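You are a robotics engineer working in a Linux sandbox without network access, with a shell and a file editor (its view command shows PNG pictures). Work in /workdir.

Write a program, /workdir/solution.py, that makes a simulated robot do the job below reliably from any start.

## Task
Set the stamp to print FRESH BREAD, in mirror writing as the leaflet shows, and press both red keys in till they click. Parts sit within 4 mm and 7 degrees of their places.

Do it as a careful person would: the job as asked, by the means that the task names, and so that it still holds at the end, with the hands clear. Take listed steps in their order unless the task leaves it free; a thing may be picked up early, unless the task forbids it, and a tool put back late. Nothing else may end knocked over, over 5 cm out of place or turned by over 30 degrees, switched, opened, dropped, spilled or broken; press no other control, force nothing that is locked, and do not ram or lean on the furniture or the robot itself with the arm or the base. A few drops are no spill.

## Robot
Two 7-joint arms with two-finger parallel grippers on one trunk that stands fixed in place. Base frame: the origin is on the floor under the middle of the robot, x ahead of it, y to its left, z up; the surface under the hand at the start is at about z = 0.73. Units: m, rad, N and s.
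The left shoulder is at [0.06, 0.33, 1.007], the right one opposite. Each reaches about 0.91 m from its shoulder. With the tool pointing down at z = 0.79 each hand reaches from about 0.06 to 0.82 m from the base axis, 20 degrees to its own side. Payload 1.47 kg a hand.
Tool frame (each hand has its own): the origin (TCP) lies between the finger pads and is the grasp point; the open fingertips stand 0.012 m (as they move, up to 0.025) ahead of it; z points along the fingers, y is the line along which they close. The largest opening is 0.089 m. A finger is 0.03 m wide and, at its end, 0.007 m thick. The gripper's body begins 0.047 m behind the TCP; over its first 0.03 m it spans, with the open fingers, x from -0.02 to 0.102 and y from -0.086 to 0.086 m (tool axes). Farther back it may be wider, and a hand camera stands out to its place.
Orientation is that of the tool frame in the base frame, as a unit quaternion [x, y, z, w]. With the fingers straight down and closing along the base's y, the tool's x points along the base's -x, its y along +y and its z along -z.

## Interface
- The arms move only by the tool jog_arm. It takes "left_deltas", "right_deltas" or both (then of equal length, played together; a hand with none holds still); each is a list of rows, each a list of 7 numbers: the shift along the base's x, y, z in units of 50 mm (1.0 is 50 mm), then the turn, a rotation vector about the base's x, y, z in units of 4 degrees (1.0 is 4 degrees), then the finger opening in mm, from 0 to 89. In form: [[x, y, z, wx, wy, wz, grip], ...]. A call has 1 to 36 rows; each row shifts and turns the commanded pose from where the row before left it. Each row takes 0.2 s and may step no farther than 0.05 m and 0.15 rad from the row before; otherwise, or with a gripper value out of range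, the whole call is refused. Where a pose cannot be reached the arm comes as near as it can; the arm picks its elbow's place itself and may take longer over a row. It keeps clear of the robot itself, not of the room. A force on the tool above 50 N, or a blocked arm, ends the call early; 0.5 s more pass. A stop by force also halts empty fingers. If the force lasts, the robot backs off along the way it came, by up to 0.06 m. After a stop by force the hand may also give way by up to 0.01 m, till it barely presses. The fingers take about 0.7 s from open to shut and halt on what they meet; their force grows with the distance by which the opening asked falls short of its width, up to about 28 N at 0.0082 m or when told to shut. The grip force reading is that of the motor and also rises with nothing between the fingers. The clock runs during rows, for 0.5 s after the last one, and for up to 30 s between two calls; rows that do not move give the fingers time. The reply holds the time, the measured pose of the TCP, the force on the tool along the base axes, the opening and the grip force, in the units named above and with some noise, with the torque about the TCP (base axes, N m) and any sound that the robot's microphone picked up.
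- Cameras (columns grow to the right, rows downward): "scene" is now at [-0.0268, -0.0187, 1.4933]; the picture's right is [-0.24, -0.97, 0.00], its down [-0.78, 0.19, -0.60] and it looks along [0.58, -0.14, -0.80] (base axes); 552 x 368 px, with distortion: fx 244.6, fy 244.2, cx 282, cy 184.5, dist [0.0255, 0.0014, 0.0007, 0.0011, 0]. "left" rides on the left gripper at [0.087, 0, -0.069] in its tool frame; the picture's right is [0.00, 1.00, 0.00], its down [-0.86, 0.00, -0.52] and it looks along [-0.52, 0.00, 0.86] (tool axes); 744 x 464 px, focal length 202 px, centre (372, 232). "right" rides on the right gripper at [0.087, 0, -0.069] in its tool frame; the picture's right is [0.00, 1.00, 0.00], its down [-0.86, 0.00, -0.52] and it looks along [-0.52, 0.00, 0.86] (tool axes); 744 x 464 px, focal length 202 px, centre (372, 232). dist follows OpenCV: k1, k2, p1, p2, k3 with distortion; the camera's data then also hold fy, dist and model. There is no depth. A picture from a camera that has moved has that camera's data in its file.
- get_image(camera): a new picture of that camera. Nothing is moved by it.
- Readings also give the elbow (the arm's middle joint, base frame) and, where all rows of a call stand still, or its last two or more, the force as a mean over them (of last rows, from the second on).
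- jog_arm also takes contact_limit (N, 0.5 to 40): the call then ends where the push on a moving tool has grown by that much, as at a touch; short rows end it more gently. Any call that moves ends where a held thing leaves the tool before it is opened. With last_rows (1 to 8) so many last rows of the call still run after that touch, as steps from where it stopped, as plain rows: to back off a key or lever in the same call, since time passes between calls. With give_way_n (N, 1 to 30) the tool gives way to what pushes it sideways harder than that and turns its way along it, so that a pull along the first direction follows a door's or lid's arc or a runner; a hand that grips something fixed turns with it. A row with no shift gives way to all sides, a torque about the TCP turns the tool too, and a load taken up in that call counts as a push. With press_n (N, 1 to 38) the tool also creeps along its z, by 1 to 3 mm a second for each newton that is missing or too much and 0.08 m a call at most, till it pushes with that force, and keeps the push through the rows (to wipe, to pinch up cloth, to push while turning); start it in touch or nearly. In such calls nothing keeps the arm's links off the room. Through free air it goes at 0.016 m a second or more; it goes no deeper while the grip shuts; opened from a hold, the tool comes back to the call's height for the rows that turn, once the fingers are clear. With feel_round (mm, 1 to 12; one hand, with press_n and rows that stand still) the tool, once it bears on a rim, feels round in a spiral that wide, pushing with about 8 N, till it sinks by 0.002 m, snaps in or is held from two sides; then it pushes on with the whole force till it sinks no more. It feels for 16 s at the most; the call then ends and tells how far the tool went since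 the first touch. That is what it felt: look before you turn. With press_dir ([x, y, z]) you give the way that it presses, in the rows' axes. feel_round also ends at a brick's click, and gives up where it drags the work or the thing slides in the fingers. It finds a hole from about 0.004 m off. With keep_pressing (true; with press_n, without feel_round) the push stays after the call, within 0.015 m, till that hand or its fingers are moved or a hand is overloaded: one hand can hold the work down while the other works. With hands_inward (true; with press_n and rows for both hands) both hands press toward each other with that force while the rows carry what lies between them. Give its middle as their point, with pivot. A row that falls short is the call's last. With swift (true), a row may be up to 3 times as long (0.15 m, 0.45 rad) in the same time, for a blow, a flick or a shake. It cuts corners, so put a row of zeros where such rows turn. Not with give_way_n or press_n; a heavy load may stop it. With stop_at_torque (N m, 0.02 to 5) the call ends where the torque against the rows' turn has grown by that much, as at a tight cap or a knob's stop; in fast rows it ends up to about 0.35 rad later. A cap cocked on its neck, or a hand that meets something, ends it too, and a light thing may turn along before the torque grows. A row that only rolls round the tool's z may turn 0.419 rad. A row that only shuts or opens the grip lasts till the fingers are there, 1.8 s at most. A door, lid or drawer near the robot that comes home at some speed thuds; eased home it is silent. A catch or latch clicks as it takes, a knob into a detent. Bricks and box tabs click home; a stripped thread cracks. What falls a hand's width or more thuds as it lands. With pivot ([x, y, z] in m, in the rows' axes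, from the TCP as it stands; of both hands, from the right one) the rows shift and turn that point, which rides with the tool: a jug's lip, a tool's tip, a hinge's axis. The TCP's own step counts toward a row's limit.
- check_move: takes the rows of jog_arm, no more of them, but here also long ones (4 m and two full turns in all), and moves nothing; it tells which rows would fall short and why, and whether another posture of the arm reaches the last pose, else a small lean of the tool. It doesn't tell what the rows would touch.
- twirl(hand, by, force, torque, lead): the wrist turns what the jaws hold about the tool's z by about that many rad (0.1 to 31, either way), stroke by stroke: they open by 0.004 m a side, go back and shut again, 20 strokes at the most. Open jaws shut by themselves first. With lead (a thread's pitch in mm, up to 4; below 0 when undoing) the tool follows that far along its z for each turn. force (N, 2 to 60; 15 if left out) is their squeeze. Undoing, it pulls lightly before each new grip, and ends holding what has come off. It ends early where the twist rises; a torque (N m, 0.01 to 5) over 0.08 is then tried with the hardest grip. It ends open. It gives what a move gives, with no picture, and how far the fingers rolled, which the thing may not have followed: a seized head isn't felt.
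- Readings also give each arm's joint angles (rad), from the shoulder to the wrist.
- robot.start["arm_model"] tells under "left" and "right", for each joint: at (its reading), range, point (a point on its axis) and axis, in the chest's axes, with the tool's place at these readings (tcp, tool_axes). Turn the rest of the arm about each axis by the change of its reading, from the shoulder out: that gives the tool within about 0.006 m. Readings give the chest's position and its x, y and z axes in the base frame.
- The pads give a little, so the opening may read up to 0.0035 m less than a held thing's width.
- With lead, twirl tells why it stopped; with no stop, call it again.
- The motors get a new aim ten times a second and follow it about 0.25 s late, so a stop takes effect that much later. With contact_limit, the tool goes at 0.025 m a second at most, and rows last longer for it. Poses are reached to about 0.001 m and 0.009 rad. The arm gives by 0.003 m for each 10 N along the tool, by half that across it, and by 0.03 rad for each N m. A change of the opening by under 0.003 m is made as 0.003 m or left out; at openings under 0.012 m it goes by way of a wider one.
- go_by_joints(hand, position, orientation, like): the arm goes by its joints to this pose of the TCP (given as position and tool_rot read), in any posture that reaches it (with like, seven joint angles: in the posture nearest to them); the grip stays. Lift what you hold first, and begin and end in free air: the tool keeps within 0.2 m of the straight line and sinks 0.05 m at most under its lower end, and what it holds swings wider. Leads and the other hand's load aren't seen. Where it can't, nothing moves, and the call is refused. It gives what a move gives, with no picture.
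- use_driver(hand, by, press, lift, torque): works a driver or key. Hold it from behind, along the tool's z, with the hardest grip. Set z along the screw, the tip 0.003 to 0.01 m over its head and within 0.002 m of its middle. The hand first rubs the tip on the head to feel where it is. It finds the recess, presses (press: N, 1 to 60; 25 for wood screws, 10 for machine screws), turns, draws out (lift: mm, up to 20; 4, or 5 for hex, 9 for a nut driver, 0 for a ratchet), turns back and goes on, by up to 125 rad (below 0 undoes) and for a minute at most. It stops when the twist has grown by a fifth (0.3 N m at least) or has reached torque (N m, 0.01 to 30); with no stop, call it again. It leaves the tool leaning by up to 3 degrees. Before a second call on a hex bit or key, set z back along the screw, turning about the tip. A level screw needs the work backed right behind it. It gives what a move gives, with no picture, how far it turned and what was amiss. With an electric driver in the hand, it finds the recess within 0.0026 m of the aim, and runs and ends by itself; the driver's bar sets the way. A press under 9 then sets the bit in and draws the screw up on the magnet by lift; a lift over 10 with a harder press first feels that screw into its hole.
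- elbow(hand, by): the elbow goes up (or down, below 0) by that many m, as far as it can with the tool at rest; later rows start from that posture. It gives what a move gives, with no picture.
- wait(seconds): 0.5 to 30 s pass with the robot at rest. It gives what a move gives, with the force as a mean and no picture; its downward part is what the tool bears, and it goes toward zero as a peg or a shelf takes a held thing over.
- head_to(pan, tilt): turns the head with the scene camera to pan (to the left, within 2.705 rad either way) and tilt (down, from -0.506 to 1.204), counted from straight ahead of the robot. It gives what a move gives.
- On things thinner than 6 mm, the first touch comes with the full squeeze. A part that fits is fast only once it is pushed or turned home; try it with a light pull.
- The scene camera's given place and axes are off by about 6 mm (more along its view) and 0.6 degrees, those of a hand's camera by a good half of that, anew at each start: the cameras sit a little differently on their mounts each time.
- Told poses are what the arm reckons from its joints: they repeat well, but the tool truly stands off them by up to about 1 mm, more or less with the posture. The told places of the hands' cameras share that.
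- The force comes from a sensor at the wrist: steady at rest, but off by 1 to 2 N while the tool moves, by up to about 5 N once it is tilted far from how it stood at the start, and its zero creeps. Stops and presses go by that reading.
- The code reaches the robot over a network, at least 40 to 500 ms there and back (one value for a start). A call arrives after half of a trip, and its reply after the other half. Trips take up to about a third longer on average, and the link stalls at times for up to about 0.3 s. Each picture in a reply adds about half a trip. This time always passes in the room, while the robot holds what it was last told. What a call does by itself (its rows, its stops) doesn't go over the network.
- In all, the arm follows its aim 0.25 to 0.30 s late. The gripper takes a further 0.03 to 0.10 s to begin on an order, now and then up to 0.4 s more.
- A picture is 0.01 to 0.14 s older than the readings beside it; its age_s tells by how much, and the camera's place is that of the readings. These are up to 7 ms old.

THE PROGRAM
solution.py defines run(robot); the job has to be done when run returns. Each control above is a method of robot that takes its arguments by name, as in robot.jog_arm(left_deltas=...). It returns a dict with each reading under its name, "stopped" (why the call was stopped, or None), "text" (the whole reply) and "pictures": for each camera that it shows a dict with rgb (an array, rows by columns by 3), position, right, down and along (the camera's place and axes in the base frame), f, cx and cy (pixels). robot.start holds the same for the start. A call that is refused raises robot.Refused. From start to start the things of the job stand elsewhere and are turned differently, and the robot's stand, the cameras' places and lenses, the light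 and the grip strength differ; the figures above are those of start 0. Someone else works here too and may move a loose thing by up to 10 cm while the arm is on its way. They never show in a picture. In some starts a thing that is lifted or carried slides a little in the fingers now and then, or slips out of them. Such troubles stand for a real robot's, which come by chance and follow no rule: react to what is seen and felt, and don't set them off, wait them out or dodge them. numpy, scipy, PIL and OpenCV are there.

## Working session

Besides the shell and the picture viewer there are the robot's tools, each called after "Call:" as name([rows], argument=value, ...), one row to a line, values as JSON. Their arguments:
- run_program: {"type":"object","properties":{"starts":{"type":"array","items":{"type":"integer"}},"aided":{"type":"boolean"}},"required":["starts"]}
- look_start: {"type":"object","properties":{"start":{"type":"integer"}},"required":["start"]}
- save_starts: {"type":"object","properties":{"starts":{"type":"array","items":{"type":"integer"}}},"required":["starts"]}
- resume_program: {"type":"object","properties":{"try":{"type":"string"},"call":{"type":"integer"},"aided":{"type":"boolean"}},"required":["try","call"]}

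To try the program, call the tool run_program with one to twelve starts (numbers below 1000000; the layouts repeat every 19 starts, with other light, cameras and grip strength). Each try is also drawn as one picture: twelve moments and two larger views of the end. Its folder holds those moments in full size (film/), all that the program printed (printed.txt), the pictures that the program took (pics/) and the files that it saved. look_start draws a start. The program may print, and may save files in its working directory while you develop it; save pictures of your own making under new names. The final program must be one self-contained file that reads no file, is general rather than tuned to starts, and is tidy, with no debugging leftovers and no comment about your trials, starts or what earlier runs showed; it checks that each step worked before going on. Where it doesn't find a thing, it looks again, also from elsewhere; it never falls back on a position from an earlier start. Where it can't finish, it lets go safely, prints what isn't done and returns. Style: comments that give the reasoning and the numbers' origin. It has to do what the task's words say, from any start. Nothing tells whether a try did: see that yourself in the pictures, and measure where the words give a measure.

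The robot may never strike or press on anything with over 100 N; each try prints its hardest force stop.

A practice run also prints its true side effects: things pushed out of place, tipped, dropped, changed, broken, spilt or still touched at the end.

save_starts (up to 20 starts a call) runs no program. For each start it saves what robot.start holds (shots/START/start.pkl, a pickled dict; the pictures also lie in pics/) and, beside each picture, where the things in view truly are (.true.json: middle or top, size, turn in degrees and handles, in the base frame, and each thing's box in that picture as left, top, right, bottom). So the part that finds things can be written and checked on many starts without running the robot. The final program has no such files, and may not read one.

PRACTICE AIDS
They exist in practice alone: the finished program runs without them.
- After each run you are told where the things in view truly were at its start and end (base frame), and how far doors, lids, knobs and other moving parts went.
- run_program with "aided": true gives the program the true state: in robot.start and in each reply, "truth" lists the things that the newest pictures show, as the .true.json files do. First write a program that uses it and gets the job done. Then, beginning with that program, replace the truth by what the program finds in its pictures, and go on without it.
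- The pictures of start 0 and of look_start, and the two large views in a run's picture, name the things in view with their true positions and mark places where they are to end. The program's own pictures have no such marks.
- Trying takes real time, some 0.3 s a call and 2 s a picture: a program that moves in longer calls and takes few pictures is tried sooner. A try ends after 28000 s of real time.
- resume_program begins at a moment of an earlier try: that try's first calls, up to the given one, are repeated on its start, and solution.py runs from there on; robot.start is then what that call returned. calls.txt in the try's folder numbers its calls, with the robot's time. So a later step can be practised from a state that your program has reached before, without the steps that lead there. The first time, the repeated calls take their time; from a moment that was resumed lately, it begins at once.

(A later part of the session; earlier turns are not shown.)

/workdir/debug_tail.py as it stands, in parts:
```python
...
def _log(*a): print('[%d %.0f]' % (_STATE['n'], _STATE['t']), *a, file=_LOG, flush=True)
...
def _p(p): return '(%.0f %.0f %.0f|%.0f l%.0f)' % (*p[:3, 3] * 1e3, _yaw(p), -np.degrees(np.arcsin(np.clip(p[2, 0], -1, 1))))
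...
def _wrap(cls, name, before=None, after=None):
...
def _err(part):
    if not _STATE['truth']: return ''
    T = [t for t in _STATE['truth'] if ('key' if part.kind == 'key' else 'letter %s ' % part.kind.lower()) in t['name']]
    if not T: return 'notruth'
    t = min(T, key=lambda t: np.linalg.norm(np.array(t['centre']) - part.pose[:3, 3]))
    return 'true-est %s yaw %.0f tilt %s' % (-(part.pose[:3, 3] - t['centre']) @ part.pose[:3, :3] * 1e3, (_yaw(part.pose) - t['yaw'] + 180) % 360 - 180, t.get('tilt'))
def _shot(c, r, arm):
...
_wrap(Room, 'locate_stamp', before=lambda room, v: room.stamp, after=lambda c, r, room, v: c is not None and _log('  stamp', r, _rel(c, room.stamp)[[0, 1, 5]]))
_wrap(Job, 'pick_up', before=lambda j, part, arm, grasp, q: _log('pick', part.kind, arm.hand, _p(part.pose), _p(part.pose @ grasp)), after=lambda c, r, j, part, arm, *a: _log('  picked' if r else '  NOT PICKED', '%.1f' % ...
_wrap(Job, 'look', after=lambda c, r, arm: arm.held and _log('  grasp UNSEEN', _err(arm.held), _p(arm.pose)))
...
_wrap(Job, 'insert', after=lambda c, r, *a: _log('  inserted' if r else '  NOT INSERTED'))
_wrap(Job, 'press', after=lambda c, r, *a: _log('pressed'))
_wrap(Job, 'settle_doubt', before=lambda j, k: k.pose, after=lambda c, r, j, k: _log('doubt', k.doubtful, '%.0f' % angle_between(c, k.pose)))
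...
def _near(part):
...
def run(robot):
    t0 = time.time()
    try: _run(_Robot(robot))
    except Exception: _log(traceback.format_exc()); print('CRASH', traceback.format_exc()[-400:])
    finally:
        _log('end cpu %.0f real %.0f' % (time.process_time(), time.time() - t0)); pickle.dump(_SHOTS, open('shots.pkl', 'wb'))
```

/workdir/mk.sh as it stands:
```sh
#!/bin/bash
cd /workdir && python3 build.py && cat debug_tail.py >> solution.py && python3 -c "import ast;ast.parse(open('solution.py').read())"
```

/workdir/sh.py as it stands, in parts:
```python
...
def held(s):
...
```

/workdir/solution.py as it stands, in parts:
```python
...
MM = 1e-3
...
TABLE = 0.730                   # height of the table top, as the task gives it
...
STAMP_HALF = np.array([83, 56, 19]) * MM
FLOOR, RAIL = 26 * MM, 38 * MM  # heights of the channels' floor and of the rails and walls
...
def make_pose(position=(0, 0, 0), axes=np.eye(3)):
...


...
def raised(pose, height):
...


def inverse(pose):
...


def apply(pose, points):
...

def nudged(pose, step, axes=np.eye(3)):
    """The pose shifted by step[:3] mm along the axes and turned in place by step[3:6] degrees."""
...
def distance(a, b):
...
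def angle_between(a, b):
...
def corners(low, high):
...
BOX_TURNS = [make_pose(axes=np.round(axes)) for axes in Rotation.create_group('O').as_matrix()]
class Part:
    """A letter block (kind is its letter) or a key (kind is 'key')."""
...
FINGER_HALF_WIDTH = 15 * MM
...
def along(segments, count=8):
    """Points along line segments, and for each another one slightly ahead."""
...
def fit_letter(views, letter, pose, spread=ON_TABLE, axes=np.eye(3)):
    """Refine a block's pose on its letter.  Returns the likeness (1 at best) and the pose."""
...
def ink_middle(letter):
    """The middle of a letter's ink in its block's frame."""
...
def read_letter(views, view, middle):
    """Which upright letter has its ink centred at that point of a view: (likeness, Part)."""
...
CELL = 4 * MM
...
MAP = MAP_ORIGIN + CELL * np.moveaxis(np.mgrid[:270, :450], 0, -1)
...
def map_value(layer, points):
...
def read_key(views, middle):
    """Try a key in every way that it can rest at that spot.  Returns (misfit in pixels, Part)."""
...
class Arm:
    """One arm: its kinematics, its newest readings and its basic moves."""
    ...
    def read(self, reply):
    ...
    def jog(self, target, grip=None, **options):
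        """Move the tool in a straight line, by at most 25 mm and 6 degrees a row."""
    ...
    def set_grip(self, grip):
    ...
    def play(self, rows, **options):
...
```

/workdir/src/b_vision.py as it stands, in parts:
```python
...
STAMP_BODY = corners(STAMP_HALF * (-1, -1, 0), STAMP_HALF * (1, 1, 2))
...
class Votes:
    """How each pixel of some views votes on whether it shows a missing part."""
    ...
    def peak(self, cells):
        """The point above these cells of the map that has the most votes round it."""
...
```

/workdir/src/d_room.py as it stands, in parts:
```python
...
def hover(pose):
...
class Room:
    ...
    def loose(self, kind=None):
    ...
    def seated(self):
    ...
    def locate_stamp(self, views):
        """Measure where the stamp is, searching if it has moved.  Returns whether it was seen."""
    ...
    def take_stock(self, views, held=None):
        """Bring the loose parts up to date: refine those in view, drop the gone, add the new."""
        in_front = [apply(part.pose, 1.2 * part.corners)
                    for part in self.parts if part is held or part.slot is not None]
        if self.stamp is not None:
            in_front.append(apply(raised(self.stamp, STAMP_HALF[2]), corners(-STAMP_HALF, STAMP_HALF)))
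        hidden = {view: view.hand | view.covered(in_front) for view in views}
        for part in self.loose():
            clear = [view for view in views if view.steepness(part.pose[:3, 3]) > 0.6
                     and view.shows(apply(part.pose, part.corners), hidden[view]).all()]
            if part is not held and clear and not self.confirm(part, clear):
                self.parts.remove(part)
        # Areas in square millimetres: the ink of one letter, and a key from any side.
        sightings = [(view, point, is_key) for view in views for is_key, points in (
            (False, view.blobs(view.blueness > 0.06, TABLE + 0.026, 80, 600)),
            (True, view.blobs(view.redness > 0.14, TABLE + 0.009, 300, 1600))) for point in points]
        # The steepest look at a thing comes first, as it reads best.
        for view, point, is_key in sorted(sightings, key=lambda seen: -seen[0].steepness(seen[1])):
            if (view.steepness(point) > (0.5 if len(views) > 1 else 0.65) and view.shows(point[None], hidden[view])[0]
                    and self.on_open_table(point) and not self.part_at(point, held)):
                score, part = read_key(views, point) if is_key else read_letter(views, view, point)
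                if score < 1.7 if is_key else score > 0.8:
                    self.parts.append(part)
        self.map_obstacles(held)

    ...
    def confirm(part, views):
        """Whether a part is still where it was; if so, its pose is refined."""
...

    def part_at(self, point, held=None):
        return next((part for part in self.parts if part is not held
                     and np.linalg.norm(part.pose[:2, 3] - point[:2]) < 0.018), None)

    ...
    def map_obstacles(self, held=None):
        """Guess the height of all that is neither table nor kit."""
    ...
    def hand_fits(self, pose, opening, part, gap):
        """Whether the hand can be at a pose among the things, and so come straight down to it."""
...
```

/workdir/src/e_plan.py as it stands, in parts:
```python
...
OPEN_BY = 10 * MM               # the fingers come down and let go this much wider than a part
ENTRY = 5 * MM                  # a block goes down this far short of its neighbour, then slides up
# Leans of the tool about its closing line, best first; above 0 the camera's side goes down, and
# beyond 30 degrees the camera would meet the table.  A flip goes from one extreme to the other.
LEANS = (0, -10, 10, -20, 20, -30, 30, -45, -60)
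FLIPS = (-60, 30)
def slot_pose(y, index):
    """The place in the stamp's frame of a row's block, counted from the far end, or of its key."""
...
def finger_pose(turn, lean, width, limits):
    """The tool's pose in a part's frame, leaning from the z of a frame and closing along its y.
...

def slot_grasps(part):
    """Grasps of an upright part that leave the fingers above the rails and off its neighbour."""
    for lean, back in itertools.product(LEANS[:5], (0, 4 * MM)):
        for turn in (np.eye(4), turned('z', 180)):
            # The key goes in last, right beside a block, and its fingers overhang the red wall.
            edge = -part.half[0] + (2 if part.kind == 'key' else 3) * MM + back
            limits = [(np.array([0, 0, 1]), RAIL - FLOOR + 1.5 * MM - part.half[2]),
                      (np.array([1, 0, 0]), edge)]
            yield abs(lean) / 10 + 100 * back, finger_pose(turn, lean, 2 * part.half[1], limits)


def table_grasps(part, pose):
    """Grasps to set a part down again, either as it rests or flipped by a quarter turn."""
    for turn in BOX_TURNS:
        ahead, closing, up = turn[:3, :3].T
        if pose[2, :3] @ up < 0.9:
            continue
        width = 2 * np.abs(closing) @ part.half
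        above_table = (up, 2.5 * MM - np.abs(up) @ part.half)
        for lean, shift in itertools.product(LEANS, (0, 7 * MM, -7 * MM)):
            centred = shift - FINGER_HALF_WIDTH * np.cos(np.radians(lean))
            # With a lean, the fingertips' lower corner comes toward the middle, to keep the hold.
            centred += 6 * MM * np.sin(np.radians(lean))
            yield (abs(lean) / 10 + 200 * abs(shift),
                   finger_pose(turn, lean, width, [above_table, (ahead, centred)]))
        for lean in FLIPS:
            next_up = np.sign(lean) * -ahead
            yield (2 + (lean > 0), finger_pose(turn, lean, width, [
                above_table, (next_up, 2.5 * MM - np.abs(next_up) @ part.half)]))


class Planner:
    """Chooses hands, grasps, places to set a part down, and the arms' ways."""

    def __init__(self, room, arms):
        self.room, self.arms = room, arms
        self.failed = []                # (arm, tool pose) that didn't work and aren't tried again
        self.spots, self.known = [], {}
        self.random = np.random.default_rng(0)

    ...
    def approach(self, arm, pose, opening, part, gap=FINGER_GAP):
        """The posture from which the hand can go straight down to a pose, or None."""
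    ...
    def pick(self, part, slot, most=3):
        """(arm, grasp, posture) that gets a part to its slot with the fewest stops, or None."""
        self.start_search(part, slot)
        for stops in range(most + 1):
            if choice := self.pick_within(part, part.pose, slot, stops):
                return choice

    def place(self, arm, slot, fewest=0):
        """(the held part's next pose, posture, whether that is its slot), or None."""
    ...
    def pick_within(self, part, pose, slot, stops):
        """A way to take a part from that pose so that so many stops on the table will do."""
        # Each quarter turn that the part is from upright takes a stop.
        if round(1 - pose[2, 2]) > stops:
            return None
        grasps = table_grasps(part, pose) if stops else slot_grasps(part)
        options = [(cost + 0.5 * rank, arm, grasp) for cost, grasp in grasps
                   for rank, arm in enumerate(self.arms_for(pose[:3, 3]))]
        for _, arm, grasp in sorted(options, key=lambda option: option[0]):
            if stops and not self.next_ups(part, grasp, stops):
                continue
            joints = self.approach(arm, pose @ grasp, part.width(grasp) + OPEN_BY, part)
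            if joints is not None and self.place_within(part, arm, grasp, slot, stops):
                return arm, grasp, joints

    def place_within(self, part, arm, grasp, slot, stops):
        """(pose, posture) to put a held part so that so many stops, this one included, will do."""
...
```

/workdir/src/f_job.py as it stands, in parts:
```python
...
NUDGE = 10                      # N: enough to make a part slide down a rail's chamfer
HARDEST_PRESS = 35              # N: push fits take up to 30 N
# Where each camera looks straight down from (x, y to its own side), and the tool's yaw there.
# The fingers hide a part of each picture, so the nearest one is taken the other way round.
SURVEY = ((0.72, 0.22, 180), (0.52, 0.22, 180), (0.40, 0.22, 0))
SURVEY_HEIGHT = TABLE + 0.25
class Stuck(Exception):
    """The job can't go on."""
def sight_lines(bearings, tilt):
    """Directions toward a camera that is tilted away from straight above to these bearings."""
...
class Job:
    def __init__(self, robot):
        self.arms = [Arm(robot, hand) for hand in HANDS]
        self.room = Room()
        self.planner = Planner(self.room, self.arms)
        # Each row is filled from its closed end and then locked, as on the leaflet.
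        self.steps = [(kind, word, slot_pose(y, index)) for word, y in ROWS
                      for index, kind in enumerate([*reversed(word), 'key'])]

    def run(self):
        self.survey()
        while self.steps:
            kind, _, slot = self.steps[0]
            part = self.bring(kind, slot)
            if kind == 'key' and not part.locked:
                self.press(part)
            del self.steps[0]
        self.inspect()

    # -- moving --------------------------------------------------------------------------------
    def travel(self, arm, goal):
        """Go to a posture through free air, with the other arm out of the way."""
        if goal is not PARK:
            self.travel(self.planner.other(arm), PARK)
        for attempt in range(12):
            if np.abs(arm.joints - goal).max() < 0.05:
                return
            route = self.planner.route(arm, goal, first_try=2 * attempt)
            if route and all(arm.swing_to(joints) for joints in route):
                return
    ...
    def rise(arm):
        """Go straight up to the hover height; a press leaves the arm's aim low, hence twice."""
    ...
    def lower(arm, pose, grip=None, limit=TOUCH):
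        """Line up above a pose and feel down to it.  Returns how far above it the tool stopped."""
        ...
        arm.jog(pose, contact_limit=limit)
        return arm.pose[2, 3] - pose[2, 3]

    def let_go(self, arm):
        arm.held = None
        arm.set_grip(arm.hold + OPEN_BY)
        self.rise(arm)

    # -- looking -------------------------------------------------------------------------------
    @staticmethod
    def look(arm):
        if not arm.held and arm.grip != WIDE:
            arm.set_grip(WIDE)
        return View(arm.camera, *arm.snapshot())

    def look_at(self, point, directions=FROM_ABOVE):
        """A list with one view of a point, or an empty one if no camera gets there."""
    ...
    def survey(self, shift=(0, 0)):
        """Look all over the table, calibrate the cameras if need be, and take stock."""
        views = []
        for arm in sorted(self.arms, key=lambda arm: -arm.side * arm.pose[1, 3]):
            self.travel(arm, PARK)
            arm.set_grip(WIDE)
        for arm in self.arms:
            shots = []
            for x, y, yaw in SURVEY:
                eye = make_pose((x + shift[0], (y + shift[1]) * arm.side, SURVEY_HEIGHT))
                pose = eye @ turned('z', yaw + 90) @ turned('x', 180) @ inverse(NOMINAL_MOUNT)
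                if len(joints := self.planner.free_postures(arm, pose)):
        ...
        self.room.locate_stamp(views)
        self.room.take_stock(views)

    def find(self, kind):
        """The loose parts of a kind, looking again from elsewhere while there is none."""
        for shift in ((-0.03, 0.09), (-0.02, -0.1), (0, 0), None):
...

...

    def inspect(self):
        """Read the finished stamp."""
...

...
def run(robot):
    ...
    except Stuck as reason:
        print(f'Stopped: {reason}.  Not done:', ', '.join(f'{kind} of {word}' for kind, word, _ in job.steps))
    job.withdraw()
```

```bash
cd /workdir && python3 - <<'E'
def sub(f,a,b,n=1):
    s=open(f).read(); assert s.count(a)>=1,(f,a); open(f,'w').write(s.replace(a,b) if n==0 else s.replace(a,b,n))
f='src/f_job.py'
sub(f,"SURVEY = ((0.72, 0.22, 180), (0.52, 0.22, 180), (0.40, 0.22, 0))","SURVEY = ((0.72, 0.22, 180), (0.52, 0.16, 180), (0.44, 0.30, 0))")
s=open(f).read()
i=s.index("    def run(self):"); j=s.index("    # -- moving")
s=s[:i]+'''    def run(self):
        self.survey()
        while self.steps:
            self.fill(*self.steps[0][1:])
            del self.steps[0]
        self.inspect()

    def fill(self, kind, slot):
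        """Get a part of that kind home in a slot, by as many moves as it takes."""
        for _ in range(25):
            part = next((part for part in self.room.seated() if part.slot is slot), None)
            if part is None:
                self.move(kind, slot)
            elif kind == 'key' and not part.locked:
                self.press(part)
            else:
                return
        raise Stuck(f'the {kind} could not be brought home')

'''+s[j:]
s=s.replace("self.steps = [(kind, word, slot_pose(y, index))","self.steps = [(word, kind, slot_pose(y, index))").replace("for kind, word, _ in job.steps","for word, kind, _ in job.steps")
i=s.index("    def let_go(self, arm):"); j=s.index("    # -- looking")
s=s[:i]+'''    def let_go(self, arm):
        if arm.held:
            arm.held = None
            arm.set_grip(arm.hold + OPEN_BY)
        self.rise(arm)

'''+s[j:]
s=s.replace("""        self.room.take_stock(views)

    def find(""","""        self.room.take_stock(views)
        return views

    def find(""")
i=s.index("    def find(self, kind):"); j=s.index("    def inspect(self):")
s=s[:i]+'''    def find(self, kind, slot):
        """Look for the stamp and a part of that kind all over the table, from changing places."""
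        for shift in ((-0.03, 0.09), (-0.02, -0.08), (0, 0)):
            views = self.survey(shift)
            if self.room.stamp is not None:
                if not self.room.loose(kind):
                    self.search(kind, slot, self.room.likeliest_point(views, kind))
                if self.room.loose(kind):
                    return
        raise Stuck('the stamp was not found' if self.room.stamp is None else f'no {kind} was found')

    def search(self, kind, slot, point):
        """Look at a point from all round for a part that may lie any way up, even on the stamp."""
        point, known = np.array([*point[:2], TABLE + 0.03]), len(self.room.loose(kind))
        views = self.look_at(point)
        for bearing in (0, 90, 180, 270):
            views += self.look_at(point, sight_lines(bearing + np.array([0, 30, -30]), 40))
        self.room.locate_stamp(views)
        self.room.take_stock(views)
        if len(views) > 1 and len(self.room.loose(kind)) <= known:
            self.room.add_stray(views, kind, slot, point)

    def settle_doubt(self, key):
        """Look along a key from both ends, or as near to that as the arms get, and read it anew."""
        middle, views = key.pose[:3, 3], []
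        length = np.degrees(np.arctan2(key.pose[1, 1], key.pose[0, 1]))
        for end in (length, length + 180):
            views += self.look_at(middle, sight_lines(end + np.array([0, 25, -25, 50, -50]), 40))
        misfit, seen = read_key(views, middle)
        if misfit < 1.2:
            key.pose, key.doubtful = seen.pose, False
        else:
            self.room.parts.remove(key)
        self.room.map_obstacles()

    # -- handling ------------------------------------------------------------------------------
    def move(self, kind, slot):
        """Take a part of that kind one move nearer to its slot, or learn what that needs."""
        parts = self.room.loose(kind)
        if not parts or self.room.stamp is None:
            return self.find(kind, slot)
        # One that has tumbled may be in the way, so it goes first.
        parts = [part for part in parts if part.rough] or parts
        if doubtful := [part for part in parts if part.doubtful]:
            return self.settle_doubt(doubtful[0])
        part, arm, grasp, joints = self.choose(parts, slot)
        self.travel(arm, joints)
        if not self.check_pick(part, arm, grasp):
            return
        clicks, known = arm.clicks, len(self.room.loose(kind))
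        try:
            if self.pick_up(part, arm, grasp):
                self.deliver(arm, slot)
            tracked = not part.rough
        except Dropped:
            tracked = False
        self.let_go(arm)
        part.locked = arm.clicks > clicks
        view = self.look(arm)
        if part.slot is not None or distance(part.pose, self.room.stamp @ slot) < 0.08:
            if self.room.check_seat(part, slot, view):
                return
            tracked = tracked and part.slot is None
        if not tracked:
            self.room.parts.remove(part)
        self.room.take_stock([view])
        if len(self.room.loose(kind)) < known:
            self.search(kind, slot, part.pose[:3, 3])

    def choose(self, parts, slot):
        """The part that takes the fewest stops, and how to pick it up."""
        parts = sorted(parts, key=lambda part: distance(part.pose, self.room.stamp))
        for most, part in itertools.product((0, 1, 3), parts):
            if choice := self.planner.pick(part, slot, most):
                return (part, *choice)
        raise Stuck(f'no hand can get at the {parts[0].kind}')

    def check_pick(self, part, arm, grasp):
        """From above a part: whether it is still there, as it was thought to be, and in the clear."""
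        view = self.look(arm)
        self.room.take_stock([view])
        if part not in self.room.parts:
            return False
        if part.kind != 'key' and not part.rough:
            # This is the closest look so far, so it has the last word on the letter.
            _, seen = read_letter([view], view, apply(part.pose, ink_middle(part.kind)))
            if seen.kind and (seen.kind != part.kind or angle_between(seen.pose, part.pose) > 20 and seen.kind != 'H'):
                part.kind, part.pose = seen.kind, seen.pose
                return False
        return self.room.hand_fits(part.pose @ grasp, pick_opening(part, grasp), part, 1 * MM)

    def pick_up(self, part, arm, grasp):
        """Returns whether the part is in the hand."""
        pose, opening = part.pose @ grasp, pick_opening(part, grasp)
        self.lower(arm, pose, opening)
        if distance(arm.pose, pose) < 2.5 * MM:
            arm.set_grip(0)
            # The pads give, so the opening may read up to 3.5 mm less than the part's width.
            if abs(arm.opening + 1 * MM - part.width(grasp)) < (9 if part.rough else 3) * MM:
                arm.held, arm.grasp, arm.hold = part, grasp, arm.opening
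                self.rise(arm)
                return True
            arm.set_grip(opening)
        self.planner.failed.append((arm, pose))
        return False

    def deliver(self, arm, slot):
        """Lower the held part into its slot, or else onto the table."""
        part, misses = arm.held, 0
        for _ in range(8):
            if not (choice := self.planner.place(arm, slot, fewest=part.rough or misses > 1)):
                break
            rest, joints, is_slot = choice
            self.travel(arm, joints)
            view = self.look(arm)
            if is_slot and not self.room.locate_stamp([view]):
                misses += 1
                continue
            self.room.take_stock([view], part)
            pose = (self.room.stamp @ slot if is_slot else rest) @ arm.grasp
            if (distance(hover(pose), arm.pose) > 0.02
                    or not self.room.hand_fits(pose, arm.hold + OPEN_BY, part, 0.2 * MM)):
                continue
            if is_slot:
                if self.insert(arm, slot):
                    return
                misses += 1
            elif self.lower(arm, raised(pose, -0.5 * MM)) < SLIDE:
                part.pose = rest
                return
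            else:
                self.planner.failed.append((arm, pose))
            self.rise(arm)
        raise Stuck(f'the {part.kind} could not be put down')

    def insert(self, arm, slot):
        """Lower the held part into its channel.  Returns whether it went in."""
        part, seat = arm.held, self.room.stamp @ slot
        # A block goes down short of its neighbour and then slides up to it.  The chamfers catch
        # it about 1.5 mm either way; if it misses them, it stops on a rail, 12 mm early.
        for short, aside in np.array([(5, 0), (10, 1.5), (14, -1.5)]) * MM:
            short *= part.kind != 'key'
            pose = seat @ make_pose((short, aside, 0)) @ arm.grasp
            if self.lower(arm, pose, limit=NUDGE) < SLIDE:
                if short:
                    # It has to be off the floor for that, or it would drag the stamp along.
                    arm.jog(raised(arm.pose, 1.5 * MM + arm.force[2].clip(0) * GIVE))
                    arm.jog(make_pose(-(short + 0.3 * MM) * seat[:3, 0]) @ arm.pose)
                part.slot, part.pose = slot, seat
                return True
            arm.jog(raised(arm.pose, 8 * MM))
        return False

    def press(self, key):
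        """Press a key with the shut fingertips, harder and harder till it clicks."""
        if not (choice := self.planner.press(key)):
            raise Stuck('no hand can press the key')
        arm, touch, joints = choice
        self.travel(arm, joints)
        self.room.locate_stamp([self.look(arm)])
        pose = key.pose @ touch
        if distance(hover(pose), arm.pose) > 0.02:
            return
        arm.set_grip(0)
        idle, clicks = arm.force[2], arm.clicks
        if self.lower(arm, pose) < SLIDE + 2 * MM:
            # Each of these steps adds some 3 N.
            for _ in range(20):
                if arm.clicks > clicks or arm.force[2] - idle > HARDEST_PRESS:
                    break
                arm.play([[0, 0, -2 * MM / 0.05, 0, 0, 0, 0]] + [[0] * 7] * 2)
        self.rise(arm)
        key.locked = arm.clicks > clicks
        if not key.locked:
            self.planner.failed.append((arm, pose))
            self.room.parts.remove(key)
            self.search('key', key.slot, key.pose[:3, 3])

'''+s[j:]
s=s.replace("HARDEST_PRESS =","GIVE = 0.6 * MM                 # how far the hand gives for each newton when it presses down\nSLIDE = 11 * MM                 # a part that has slid down the pads touches up to this much early\nHARDEST_PRESS =",1)
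open(f,'w').write(s)

f='src/e_plan.py'
sub(f,"ENTRY = 5 * MM                  # a block goes down this far short of its neighbour, then slides up\n","")
sub(f,'''def slot_grasps(part):''','''def pick_opening(part, grasp):
    """A part that has tumbled may lean on something, and then it stands wider."""
    return part.width(grasp) + OPEN_BY * (2 if part.rough else 1)


def slot_grasps(part):''')
s=open(f).read()
i=s.index("def table_grasps("); j=s.index("class Planner")
s=s[:i]+'''def table_grasps(part, pose):
    """Grasps to set a part down again, either as it rests or flipped by a quarter turn."""
    half_height = np.abs(pose[2, :3]) @ part.half
    # The fingertips go as deep as they can; on the stamp, that may be to just above the rails.
    levels = [2.5 * MM - half_height]
    if part.rough:
        levels += [level for level in (TABLE + RAIL + 1 * MM - pose[2, 3], -3 * MM, 3 * MM)
                   if levels[0] < level < half_height - 1 * MM]
    for turn, level in itertools.product(BOX_TURNS, levels):
        ahead, closing, up = turn[:3, :3].T
        if pose[2, :3] @ up < 0.9:
            continue
        width, cost = 2 * np.abs(closing) @ part.half, 200 * (level - levels[0])
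        for lean, shift in itertools.product(LEANS, np.array([0, 7, -7, 13, -13][:3 + 2 * part.rough]) * MM):
            centred = shift - FINGER_HALF_WIDTH * np.cos(np.radians(lean))
            # With a lean, the fingertips' lower corner comes toward the middle, to keep the hold.
            centred += 6 * MM * np.sin(np.radians(lean))
            yield (cost + abs(lean) / 10 + 200 * abs(shift),
                   finger_pose(turn, lean, width, [(up, level), (ahead, centred)]))
        for lean in FLIPS:
            next_up = np.sign(lean) * -ahead
            yield (cost + 2 + (lean > 0), finger_pose(turn, lean, width, [
                (up, level), (next_up, 2.5 * MM - np.abs(next_up) @ part.half)]))


'''+s[j:]
open(f,'w').write(s)
sub(f,"""        for stops in range(most + 1):
            if choice := self.pick_within(part, part.pose""","""        for stops in range(int(part.rough), most + 1):
            if choice := self.pick_within(part, part.pose""")
sub(f,"""            joints = self.approach(arm, pose @ grasp, part.width(grasp) + OPEN_BY, part)
            if joints is not None and self.place_within(part, arm, grasp, slot, stops):
""","""            joints = self.approach(arm, pose @ grasp, pick_opening(part, grasp), part)
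            # The closing fingers must not catch a neighbour either.
            if (joints is not None and self.room.hand_fits(pose @ grasp, part.width(grasp), part, 1 * MM)
                    and self.place_within(part, arm, grasp, slot, stops)):
""")

f='src/d_room.py'
sub(f,"""            in_front.append(apply(raised(self.stamp, STAMP_HALF[2]), corners(-STAMP_HALF, STAMP_HALF)))
""","""            in_front.append(apply(self.stamp, STAMP_BODY))
""")
sub(f,"if part is not held and clear and not self.confirm(part, clear):","if part is not held and not part.rough and clear and not self.confirm(part, clear):")
sub(f,'''    def part_at(self''','''    def check_seat(self, part, slot, view):
        """Whether a part that was let go at its slot sits there; a key's test is its click."""
        self.locate_stamp([view])
        seat = self.stamp @ slot
        if part.kind == 'key':
            sits = part.slot is not None or part.locked
        else:
            likeness, pose = fit_letter([view], part.kind, seat)
            sits = likeness > 0.8 and distance(pose, seat) < 2.5 * MM and angle_between(pose, seat) < 5
        if sits:
            part.slot, part.pose, part.rough = slot, seat, False
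        return sits

    def open_ground(self):
        """The cells where nothing stood but the kit: other things may look like a tumbled part."""
        return ndimage.distance_transform_edt(self.heights <= TABLE) * CELL > 0.012

    def likeliest_point(self, views, kind):
        return Votes(views, kind, self.stamp, self.parts).peak(MAP[self.open_ground()])

    def add_stray(self, views, kind, slot, point):
        """Add the part that lies near a point, if any; it may have bounced 0.2 m away."""
        votes = Votes(views, kind, self.stamp, self.parts)
        near = self.open_ground() & (np.linalg.norm(MAP - point[:2], axis=2) < 0.2)
        score, part = read_stray(votes, votes.peak(MAP[near]))
        if score > 150 and map_value(self.heights, part.pose[:3, 3]) <= TABLE:
            self.parts.append(part)
            # A key that stands in its gap only needs pressing.
            off = inverse(self.stamp @ slot) @ part.pose
            if kind == 'key' and np.hypot(*off[:2, 3]) < 4 * MM and min(abs(off[1, 1]), abs(off[2, 2])) > 0.95:
                part.slot, part.pose, part.rough = slot, self.stamp @ slot, False
            self.map_obstacles()

    def part_at(self''')

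d='debug_tail.py'
s=open(d).read()
import re
s=re.sub(r"_wrap\(Job, 'sits'.*\n","""_wrap(Room, 'check_seat', after=lambda c, r, room, part, slot, v: _log('  sits' if r else '  NOT SITTING', _err(part)))
_wrap(Room, 'add_stray', before=lambda room, *a: list(room.parts), after=lambda c, r, room, v, kind, slot, pt: _log('  STRAY', len(v), _STATE.get('score'), [(p.kind, _p(p.pose), 'up', p.pose[2, :3].round(), 'slot' * (p.slot is not None), apply(inverse(room.stamp), p.pose[:3, 3]) * 1e3, _err(p)) for p in room.parts if p not in c] or _near(Part(kind, make_pose(pt)))))
_rs = read_stray
def read_stray(*a):
    r = _rs(*a); _STATE['score'] = round(r[0]); return r
""",s)
s=re.sub(r"_wrap\(Job, 'recover'.*\n","""_rd = Arm.read
def _read(arm, reply):
    try: _rd(arm, reply)
    except Dropped:
        _log('  DROPPED', arm.held.kind, _p(arm.held.pose), 'in stamp frame', apply(inverse(_STATE['job'].room.stamp), arm.held.pose[:3, 3]) * 1e3); raise
Arm.read = _read
_wrap(Job, 'run', before=lambda j: _STATE.update(job=j))
""",s)
s=s.replace("before=lambda j, part, arm, grasp, q: _log('pick'","before=lambda j, part, arm, grasp: _log('pick'")
s=s.replace("_wrap(Job, 'press', after=lambda c, r, *a: _log('pressed'))","_wrap(Job, 'press', after=lambda c, r, j, k: _log('pressed' if k.locked else 'NOT CLICKED'))")
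s=s.replace("pickle.dump(_SHOTS, open('shots.pkl', 'wb'))","pickle.dump(_SHOTS, open('shots.pkl', 'wb'))\n        j = _STATE['job']; pickle.dump(dict(room={k: v for k, v in vars(j.room).items() if k not in ('parts', 'skins')}, parts=[vars(p) for p in j.room.parts], steps=len(j.steps)), open('state.pkl', 'wb'))")
open(d,'w').write(s)
E
cat > induce.py <<'E'

# ======== induced drops (development only) ========
_rng = np.random.default_rng(int(abs(hash(str(time.time()))) % 100000))
_ins = Job.insert
_done = set()
def _insert(job, arm, slot):
    if id(slot) in _done: return _ins(job, arm, slot)
    _done.add(id(slot))
    mode = _rng.integers(4)
    off = np.zeros(3) if mode == 0 else np.r_[_rng.normal(0, 0.008, 2), 0] if mode == 1 else np.r_[_rng.normal(0, 0.025, 2), 0]
    turn = np.r_[0, 0, 0] if mode == 0 else np.r_[_rng.normal(0, 4, 2), _rng.normal(0, 6 if mode == 1 else 20)]
    target = nudged(arm.pose, np.r_[off * 1e3, turn])
    if mode == 0: target = raised(target, -_rng.uniform(0, 0.035))
    arm.jog(target)
    _log('INDUCED mode', mode, off * 1e3, turn)
    arm.set_grip(arm.hold + OPEN_BY)
    raise Dropped
Job.insert = _insert
E
sed -i 's/DROP/DROP\\|STRAY\\|INDUCED/' ev.sh; ./mk.sh && cat induce.py >> solution.py
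```

```text
(no output)
```

Call:
run_program(starts=[10,13,14,15], aided=true)

```text
start 10: the program ran to its end; ended at 2343 s after 1370 calls; force stops 1, the hardest at 50 N; side effects: none; picture: runs/017_start10/film.png
truly, at the start (base frame, m): word stamp middle [0.592, 0.106, 0.749], turned -90.0 degrees; letter h block middle [0.442, 0.03, 0.744], turned 92.0 degrees; letter s block middle [0.681, 0.274, 0.744], turned 149.0 degrees; letter e block middle [0.489, -0.033, 0.744], turned -37.0 degrees; letter r block middle [0.704, 0.114, 0.744], turned 41.0 degrees; letter f block middle [0.681, 0.33, 0.744], turned -61.0 degrees; letter d block middle [0.454, 0.144, 0.744], turned -137.0 degrees; letter a block middle [0.656, -0.041, 0.744], turned 152.0 degrees; letter e block middle [0.597, 0.289, 0.744], turned 27.0 degrees; letter r block middle [0.628, 0.387, 0.744], turned 168.0 degrees; letter b block middle [0.588, 0.233, 0.744], turned -22.0 degrees; red lock key middle [0.719, 0.054, 0.738], turned 152.0 degrees; red lock key middle [0.649, -0.112, 0.738], turned 1.0 degrees; letter n block middle [0.555, -0.102, 0.744], turned -1.0 degrees; letter p block middle [0.555, 0.384, 0.744], turned -84.0 degrees; brass bearing middle [0.545, -0.395, 0.742], turned -85.0 degrees
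truly, at the end (base frame, m): word stamp middle [0.603, 0.108, 0.749], turned -86.0 degrees; letter h block middle [0.625, 0.167, 0.77], turned 94.0 degrees; letter s block middle [0.627, 0.143, 0.77], turned -86.0 degrees; letter e block middle [0.577, 0.115, 0.77], turned -86.0 degrees; letter r block middle [0.63, 0.095, 0.77], turned -86.0 degrees; letter f block middle [0.632, 0.071, 0.77], turned -86.0 degrees; letter d block middle [0.572, 0.163, 0.775], turned -86.0 degrees; letter a block middle [0.575, 0.139, 0.77], turned -86.0 degrees; letter e block middle [0.628, 0.119, 0.77], turned -86.0 degrees; letter r block middle [0.579, 0.092, 0.77], turned -86.0 degrees; letter b block middle [0.58, 0.068, 0.77], turned -86.0 degrees; red lock key middle [0.582, 0.046, 0.768], turned 93.0 degrees; red lock key middle [0.633, 0.05, 0.768], turned 94.0 degrees; brass bearing middle [0.545, -0.395, 0.742], turned -85.0 degrees; letter p block middle [0.555, 0.384, 0.744], turned -84.0 degrees; brass bearing middle [0.545, -0.46, 0.742], turned -95.0 degrees
The D does not seem to sit right.

start 13: the program ran to its end; ended at 2007 s after 1167 calls; force stops 0; side effects: none; picture: runs/017_start13/film.png
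truly, at the start (base frame, m): word stamp middle [0.544, -0.063, 0.749], turned 90.0 degrees; letter h block middle [0.65, -0.059, 0.744], turned -112.0 degrees; letter s block middle [0.541, 0.269, 0.744], turned -172.0 degrees; letter e block middle [0.687, -0.121, 0.744], turned -169.0 degrees; letter r block middle [0.758, -0.041, 0.744], turned -158.0 degrees; letter f block middle [0.577, 0.099, 0.744], turned 86.0 degrees; letter d block middle [0.545, -0.282, 0.744], turned 9.0 degrees; letter a block middle [0.742, -0.438, 0.744], turned 95.0 degrees; letter e block middle [0.816, 0.024, 0.744], turned 23.0 degrees; letter r block middle [0.765, 0.167, 0.744], turned -48.0 degrees; letter b block middle [0.743, -0.348, 0.744], turned -44.0 degrees; red lock key middle [0.766, 0.107, 0.738], turned 163.0 degrees; red lock key middle [0.739, -0.166, 0.738], turned 169.0 degrees; letter n block middle [0.605, -0.252, 0.744], turned -1.0 degrees; brass bearing middle [0.595, -0.545, 0.742], turned -85.0 degrees; letter p block middle [0.605, 0.234, 0.744], turned -84.0 degrees
truly, at the end (base frame, m): word stamp middle [0.541, -0.094, 0.749], turned 98.0 degrees; letter h block middle [0.523, -0.154, 0.77], turned 98.0 degrees; letter s block middle [0.519, -0.13, 0.77], turned 98.0 degrees; letter e block middle [0.516, -0.106, 0.77], turned 98.0 degrees; letter r block middle [0.513, -0.082, 0.77], turned 97.0 degrees; letter f block middle [0.51, -0.058, 0.77], turned 97.0 degrees; letter d block middle [0.574, -0.147, 0.77], turned 98.0 degrees; letter a block middle [0.571, -0.123, 0.77], turned 98.0 degrees; letter e block middle [0.568, -0.099, 0.77], turned 98.0 degrees; letter r block middle [0.565, -0.075, 0.77], turned 98.0 degrees; letter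 b block middle [0.561, -0.052, 0.77], turned 98.0 degrees; red lock key middle [0.559, -0.03, 0.768], turned 99.0 degrees; red lock key middle [0.507, -0.037, 0.768], turned 98.0 degrees; letter n block middle [0.605, -0.252, 0.744], turned -1.0 degrees; letter p block middle [0.605, 0.234, 0.744], turned -84.0 degrees; brass bearing middle [0.595, -0.545, 0.742], turned -85.0 degrees

start 14: the program ran to its end; ended at 2183 s after 1260 calls; force stops 0; side effects: none; picture: runs/017_start14/film.png
truly, at the start (base frame, m): word stamp middle [0.578, -0.048, 0.749], turned -104.0 degrees; letter h block middle [0.823, -0.232, 0.744], turned -117.0 degrees; letter s block middle [0.444, 0.023, 0.744], turned 177.0 degrees; letter e block middle [0.717, -0.155, 0.744], turned 117.0 degrees; letter r block middle [0.66, -0.197, 0.744], turned -121.0 degrees; letter f block middle [0.631, 0.277, 0.744], turned -7.0 degrees; letter d block middle [0.429, -0.057, 0.744], turned -110.0 degrees; letter a block middle [0.565, -0.326, 0.744], turned 105.0 degrees; letter e block middle [0.743, 0.282, 0.744], turned -16.0 degrees; letter r block middle [0.606, 0.08, 0.744], turned -2.0 degrees; letter b block middle [0.709, 0.01, 0.744], turned 153.0 degrees; red lock key middle [0.354, -0.142, 0.738], turned -54.0 degrees; red lock key middle [0.619, 0.211, 0.738], turned 116.0 degrees; letter n block middle [0.555, -0.252, 0.744], turned -1.0 degrees; letter p block middle [0.555, 0.234, 0.744], turned -84.0 degrees
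truly, at the end (base frame, m): word stamp middle [0.565, -0.055, 0.749], turned -110.0 degrees; letter h block middle [0.609, -0.011, 0.77], turned -110.0 degrees; letter s block middle [0.601, -0.034, 0.77], turned -110.0 degrees; letter e block middle [0.592, -0.056, 0.77], turned -110.0 degrees; letter r block middle [0.584, -0.079, 0.77], turned -110.0 degrees; letter f block middle [0.576, -0.101, 0.77], turned -110.0 degrees; letter d block middle [0.561, 0.007, 0.77], turned -110.0 degrees; letter a block middle [0.553, -0.015, 0.77], turned -110.0 degrees; letter e block middle [0.544, -0.038, 0.77], turned -110.0 degrees; letter r block middle [0.536, -0.06, 0.77], turned -110.0 degrees; letter b block middle [0.527, -0.083, 0.77], turned -110.0 degrees; red lock key middle [0.569, -0.121, 0.768], turned -111.0 degrees; red lock key middle [0.52, -0.103, 0.768], turned -110.0 degrees; letter n block middle [0.555, -0.252, 0.744], turned -1.0 degrees; letter p block middle [0.555, 0.234, 0.744], turned -84.0 degrees; brass bearing middle [0.545, -0.545, 0.742], turned -85.0 degrees

start 15: the program ran to its end; ended at 2491 s after 1502 calls; force stops 0; side effects: none; picture: runs/017_start15/film.png
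truly, at the start (base frame, m): word stamp middle [0.685, -0.118, 0.749], turned 157.0 degrees; letter h block middle [0.54, -0.202, 0.744], turned 14.0 degrees; letter s block middle [0.574, 0.162, 0.744], turned -46.0 degrees; letter e block middle [0.853, -0.304, 0.744], turned -9.0 degrees; letter r block middle [0.707, 0.143, 0.744], turned 142.0 degrees; letter f block middle [0.552, -0.005, 0.744], turned 22.0 degrees; letter d block middle [0.439, -0.157, 0.744], turned 13.0 degrees; letter a block middle [0.543, -0.129, 0.744], turned -22.0 degrees; letter e block middle [0.524, 0.053, 0.744], turned 46.0 degrees; letter r block middle [0.582, 0.058, 0.744], turned 78.0 degrees; letter b block middle [0.442, 0.031, 0.744], turned -39.0 degrees; red lock key middle [0.479, -0.313, 0.738], turned -61.0 degrees; red lock key middle [0.675, 0.068, 0.738], turned -175.0 degrees; letter p block middle [0.555, 0.234, 0.744], turned -84.0 degrees; letter n block middle [0.555, -0.252, 0.744], turned -1.0 degrees; brass bearing middle [0.545, -0.545, 0.742], turned -85.0 degrees
truly, at the end (base frame, m): word stamp middle [0.686, -0.118, 0.749], turned 157.0 degrees; letter h block middle [0.728, -0.164, 0.77], turned 157.0 degrees; letter s block middle [0.706, -0.155, 0.77], turned 157.0 degrees; letter e block middle [0.704, -0.098, 0.77], turned 157.0 degrees; letter r block middle [0.682, -0.088, 0.77], turned 157.0 degrees; letter f block middle [0.639, -0.127, 0.77], turned 157.0 degrees; letter d block middle [0.748, -0.117, 0.77], turned 157.0 degrees; letter a block middle [0.727, -0.107, 0.77], turned 157.0 degrees; letter e block middle [0.684, -0.146, 0.77], turned 157.0 degrees; letter r block middle [0.661, -0.136, 0.77], turned 157.0 degrees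; letter b block middle [0.66, -0.079, 0.77], turned 157.0 degrees; red lock key middle [0.642, -0.071, 0.775], turned 157.0 degrees; red lock key middle [0.62, -0.118, 0.768], turned 156.0 degrees; letter n block middle [0.555, -0.252, 0.744], turned -1.0 degrees; letter p block middle [0.555, 0.234, 0.744], turned -84.0 degrees; brass bearing middle [0.545, -0.545, 0.742], turned -85.0 degrees
Stopped: the key could not be brought home.  Not done: key of BREAD
```

```bash
cd /workdir && grep -h "INDUCED\|STRAY\|NOT \|stopped\|DROPPED\|  sits\|pressed\|Error\|\] pick" runs/017_start15/log.txt | sed 's/array(//g; s/true-est//; s/ \+/ /g' | cut -c1-150 | head -150
```

```text
[27 47] pick H right (539 -202 743|14 l-0) (545 -200 769|14 l0)
[35 61] INDUCED mode 1 [ 8.9 -9. 0. ] [-2.7 2.5 0.9]
[39 65] NOT SITTING [ 1.2 1.8 -47.7] yaw -11 tilt 0
[48 80] STRAY 4 1139 [('H', '(731 -179 778|155 l-0)', 'up', [0., 0., 1.]), '', [-66.1, 38.3, 47.7]), ' [-0.1 -0.3 4.3] yaw -14 tilt 0')]
[51 90] pick H right (731 -179 778|155 l-0) (731 -179 794|155 l0)
[65 110] pick H right (481 -61 743|90 l-0) (481 -55 769|90 l0)
[80 131] sits [0.4 0. 0.5] yaw -0 tilt 0
[82 134] pick S right (574 162 743|-45 l-0) (578 158 769|135 l0)
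[86 143] NOT PICKED 40.0
[91 147] pick S right (604 114 743|-38 l-0) (609 110 769|142 l0)
[98 160] INDUCED mode 0 [0. 0. 0.] [0 0 0]
[102 163] NOT SITTING [ 21.8 -5.4 -52.1] yaw 84 tilt 90
[113 182] STRAY 5 921 [('S', '(687 -144 774|0 l90)', 'up', [-1., 0., 0.]), '', [-11.6, 23.1, 44. ]), ' [-1. -3. 0.5] yaw -73 tilt 90')]
[117 191] pick S right (687 -144 774|0 l90) (669 -140 795|-12 l-60)
[121 198] NOT PICKED 49.9
[124 201] NOT SITTING [-1. -1.1 0.1] yaw -76 tilt 90
[143 231] STRAY 5 917 [('S', '(688 -144 772|0 l90)', 'up', [-1., 0., 0.]), '', [-12.6, 22.3, 42.2]), ' [-2.8 -0.2 1. ] yaw -76 tilt 90')]
[148 245] pick S left (688 -144 772|0 l90) (670 -138 795|-16 l-60)
[152 252] NOT PICKED 49.9
[155 255] NOT SITTING [-2.8 -0.5 0.1] yaw -74 tilt 90
[171 279] STRAY 5 928 [('S', '(688 -145 774|0 l90)', 'up', [-1., 0., 0.]), '', [-13.3, 23.1, 43.9]), ' [-1.1 -1.6 0.8] yaw -74 tilt 90')]
[174 290] pick S right (688 -145 774|0 l90) (674 -141 799|166 l30)
[193 320] pick S right (482 -60 743|-19 l-0) (488 -62 769|161 l0)
[207 342] sits [ 0.5 -0.9 0.5] yaw -0 tilt 0
[209 345] pick E right (524 53 743|46 l-0) (529 58 769|-134 l0)
[216 358] INDUCED mode 2 [-8. 15.6 0. ] [-3.5 4.3 12.2]
[220 361] NOT SITTING [-81.2 92.4 -89.2] yaw 106 tilt 0
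[222 364] pick E right (729 -243 743|63 l-0) (732 -237 769|-117 l0)
[236 384] sits [ 0. -0.6 0.5] yaw -0 tilt 0
[238 387] pick R right (582 58 743|79 l-0) (583 64 769|-101 l0)
[245 399] INDUCED mode 0 [0. 0. 0.] [0 0 0]
[250 404] NOT SITTING [ 14.7 -0.3 -47.8] yaw 1 tilt 0
[267 433] STRAY 5 971 [('R', '(646 -130 770|156 l-0)', 'up', [0., 0., 1.]), '', [31.1, 26.1, 39.5]), ' [-0.7 0.1 0.5] yaw 0 tilt 0')]
[270 444] pick R right (646 -130 770|156 l-0) (646 -130 794|156 l0)
[284 467] pick R right (480 -60 743|89 l-0) (480 -54 769|-91 l0)
[298 487] sits [ 0. -0.9 0.5] yaw -0 tilt 0
[301 493] pick F right (552 -4 743|22 l-0) (558 -2 769|-158 l0)
[309 508] INDUCED mode 3 [-12.8 -19.2 0. ] [1. 1.2 1.7]
[313 512] NOT SITTING [ 64.6 -49.1 -86.8] yaw -172 tilt 90
[324 529] STRAY 5 789 [('F', '(582 -73 745|152 l-0)', 'up', [ 0., -1., 0.]), '', [113.2, -0.7, 15. ]), ' [0.1 0. 1.7] yaw -179 tilt 90')]
[326 536] pick F right (582 -73 745|152 l-0) (582 -73 758|-28 l0)
[349 577] STRAY 5 891 [('F', '(501 -39 745|178 l-0)', 'up', [ 0., -1., 0.]), '', [200.9, 0.3, 15. ]), ' [-0.2 0. 0.8] yaw 177 tilt 90')]
[352 588] pick F right (501 -39 745|178 l-0) (500 -58 768|88 l-60)
[367 613] pick F right (501 -41 743|-59 l-0) (504 -46 769|121 l0)
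[381 635] sits [-0.2 -0.7 0.5] yaw 1 tilt 0
[385 639] pick key right (479 -313 738|-60 l-90) (469 -296 758|-60 l-60)
[402 667] pick key right (481 -319 742|-151 l-0) (474 -323 769|29 l0)
[409 680] INDUCED mode 3 [ 15.4 -14. 0. ] [ 6.7 -1. -11.7]
[413 683] NOT SITTING [ 131.9 -117.3 -108.7] yaw -6 tilt 90
[429 711] pick key left (675 67 738|-175 l-90) (675 67 758|95 l0)
[445 738] pick key left (499 -39 738|0 l-90) (517 -29 758|-151 l-60)
[460 766] pick key left (501 -38 742|91 l-0) (501 -29 769|-89 l0)
[473 786] sits [ 0.4 -0.1 1. ] yaw 1 tilt 0
[486 803] pressed
[489 806] pick D right (439 -158 743|13 l-0) (449 -155 769|13 l0)
[497 820] INDUCED mode 3 [ 1.4 -33. 0. ] [ 0.6 6. 14.4]
[501 824] NOT SITTING [ 4.6 -9.8 -54.2] yaw -12 tilt 38
[510 838] STRAY 4 919 [('D', '(745 -116 769|160 l-0)', 'up', [0., 0., 1.]), '', [-53.2, -25.2, 39.2]), ' [0.6 0.2 5.8] yaw -14 tilt 38')]
[514 849] pick D right (745 -116 769|160 l-0) (741 -115 797|160 l10)
[518 856] jog_arm stopped in row 3 (right hand): the held thing left the tool; the commanded pose is now the measured one []
[518 856] DROPPED D (744 -116 821|160 l0) in stamp frame [-53. -24.7 91.5]
[522 860] NOT SITTING [ 4.5 -2.1 -46.5] yaw 11 tilt 30
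[531 874] STRAY 4 1039 [('D', '(741 -113 769|146 l-0)', 'up', [0., 0., 1.]), '', [-48.7, -26.5, 39.5]), ' [-0. 0.1 5.5] yaw -3 tilt 30')]
[534 885] pick D right (741 -113 769|146 l-0) (738 -111 797|146 l10)
[549 906] pick D right (497 -43 743|90 l-0) (497 -33 769|90 l0)
[564 927] sits [1.5 0.5 0.5] yaw -0 tilt 0
[567 932] pick A right (540 -129 743|-19 l-0) (546 -131 769|-19 l0)
[575 947] INDUCED mode 2 [ 2.6 -5.5 0. ] [ 2.3 0.6 -17. ]
[579 950] NOT SITTING [ 37.5 9.3 -57.1] yaw 163 tilt 156
[588 964] STRAY 4 959 [('A', '(692 -95 774|-28 l-0)', 'up', [ 0., 0., -1.]), '', [ 3.7, -23.7, 44.3]), ' [ 0. -2. 1.3] yaw -5 tilt 156')]
[591 976] pick A right (692 -95 774|-28 l-0) (684 -110 795|62 l-60)
[617 1016] STRAY 5 941 [('A', '(503 -93 745|153 l-0)', 'up', [ 0., -1., 0.]), '', [177.7, 49.2, 15. ]), ' [0.1 0. 0.7] yaw -177 tilt 90')]
[619 1025] pick A right (503 -93 745|153 l-0) (497 -107 762|-117 l30)
[650 1076] STRAY 5 11 {'centre': [0.501, 0.12, 0.744], 'yaw': 60.0, 'tilt': 0, 'foot_top_z': [0.73, 0.757]}
[654 1087] pick A right (501 119 743|60 l-0) (504 124 769|60 l0)
[668 1108] sits [0.5 0.4 0.5] yaw -0 tilt 0
[672 1116] pick E right (853 -304 743|-9 l-0) (846 -303 761|-9 l-20)
[689 1144] pick E right (499 -158 743|91 l-0) (499 -152 769|-89 l0)
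[697 1156] INDUCED mode 0 [0. 0. 0.] [0 0 0]
[702 1161] NOT SITTING [ 13.4 2. -37.7] yaw 15 tilt 36
[717 1190] STRAY 4 871 [('E', '(692 -95 772|-150 l-0)', 'up', [0., 0., 1.]), '', [ 4. , -24.1, 41.9]), ' [ 0. -1.8 3.1] yaw 68 tilt 36')]
[720 1198] pick E right (692 -95 772|-150 l-0) (683 -80 795|-60 l-60)
[724 1206] NOT PICKED 43.9
[727 1209] NOT SITTING [-2.6 -0.3 3.1] yaw 74 tilt 36
[744 1237] STRAY 5 921 [('E', '(692 -94 772|147 l-0)', 'up', [0., 0., 1.]), '', [ 3.6, -24.9, 42. ]), ' [-0.9 -1.6 3. ] yaw 11 tilt 36')]
[747 1249] pick E right (692 -94 772|147 l-0) (687 -90 794|147 l0)
[751 1256] NOT PICKED 50.4
[754 1259] NOT SITTING [-3.6 -1. 3. ] yaw 1 tilt 36
[771 1289] STRAY 5 838 [('E', '(695 -94 768|144 l-0)', 'up', [0., 0., 1.]), '', [ 1. , -26.1, 38.1]), ' [-1.1 0.6 6.9] yaw -2 tilt 36')]
[774 1301] pick E right (695 -94 768|144 l-0) (690 -90 794|144 l0)
[778 1308] NOT PICKED 49.9
[781 1311] NOT SITTING [-1.9 -0. 6.9] yaw -0 tilt 34
[798 1340] STRAY 5 811 [('E', '(698 -95 771|-150 l-0)', 'up', [0., 0., 1.]), '', [ -1.7, -25.4, 41. ]), ' [ 0.3 -0.6 4. ] yaw 66 tilt 34')]
[801 1351] pick E right (698 -95 771|-150 l-0) (691 -84 794|120 l0)
[805 1359] NOT PICKED 43.7
[808 1361] NOT SITTING [-0. 0.8 5. ] yaw 87 tilt 25
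[825 1389] STRAY 5 882 [('E', '(697 -97 774|135 l-0)', 'up', [0., 0., 1.]), '', [ -1.8, -23.8, 43.6]), ' [-0.2 -1.3 2.4] yaw 12 tilt 25')]
[828 1400] pick E right (697 -97 774|135 l-0) (683 -83 795|-45 l-60)
[843 1420] pick E right (497 -101 743|78 l-0) (498 -95 769|-102 l0)
[858 1442] sits [ 0.5 -1.1 0.5] yaw -0 tilt 0
[863 1449] pick R left (707 143 743|142 l-0) (699 150 771|-38 l-10)
[870 1461] INDUCED mode 1 [8.6 7.9 0. ] [ 1.5 0.6 -0.1]
[874 1464] NOT SITTING [ 3.6 64.6 -55.4] yaw -0 tilt 0
[894 1501] STRAY 5 1108 [('R', '(725 27 743|-3 l-0)', 'up', [ 0., 0., -1.]), '', [ 21.7, -149.4, 13.5]), ' [-0.3 0.5 -0.5] yaw -176 tilt 180')]
[899 1516] pick R left (725 27 743|-3 l-0) (726 45 758|-93 l-60)
[925 1564] STRAY 5 900 [('R', '(500 -57 745|179 l-0)', 'up', [ 0., -1., 0.]), '', [195.6, 17.3, 15. ]), ' [-0.3 0. 1.7] yaw 179 tilt 90')]
[928 1576] pick R right (500 -57 745|179 l-0) (499 -76 758|89 l-60)
[935 1590] go_by_joints stopped (right hand): the held thing left the tool; the commanded pose is now the measured one ['heard: thud']
[935 1590] DROPPED R (501 -60 837|150 l0) in stamp frame [193.4 19.6 106.5]
[940 1596] pick R right (497 -68 743|-21 l-0) (502 -70 769|159 l0)
[954 1618] sits [-0.1 -0.6 0.5] yaw 1 tilt 0
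[956 1622] pick B right (442 31 743|-37 l-0) (447 28 769|143 l0)
[963 1635] INDUCED mode 0 [0. 0. 0.] [0 0 0]
[968 1640] sits [-0. -0.3 0.5] yaw 0 tilt 0
[970 1642] pick key right (596 51 738|139 l-90) (596 51 758|49 l0)
[986 1670] pick key left (499 0 738|0 l-90) (517 10 758|-150 l-60)
[1001 1698] pick key left (501 -19 742|91 l-0) (501 -10 769|-89 l0)
[1008 1709] INDUCED mode 0 [0. 0. 0.] [0 0 0]
[1013 1714] NOT SITTING [ -0.9 -0.7 -28.8] yaw 0 tilt 59
```

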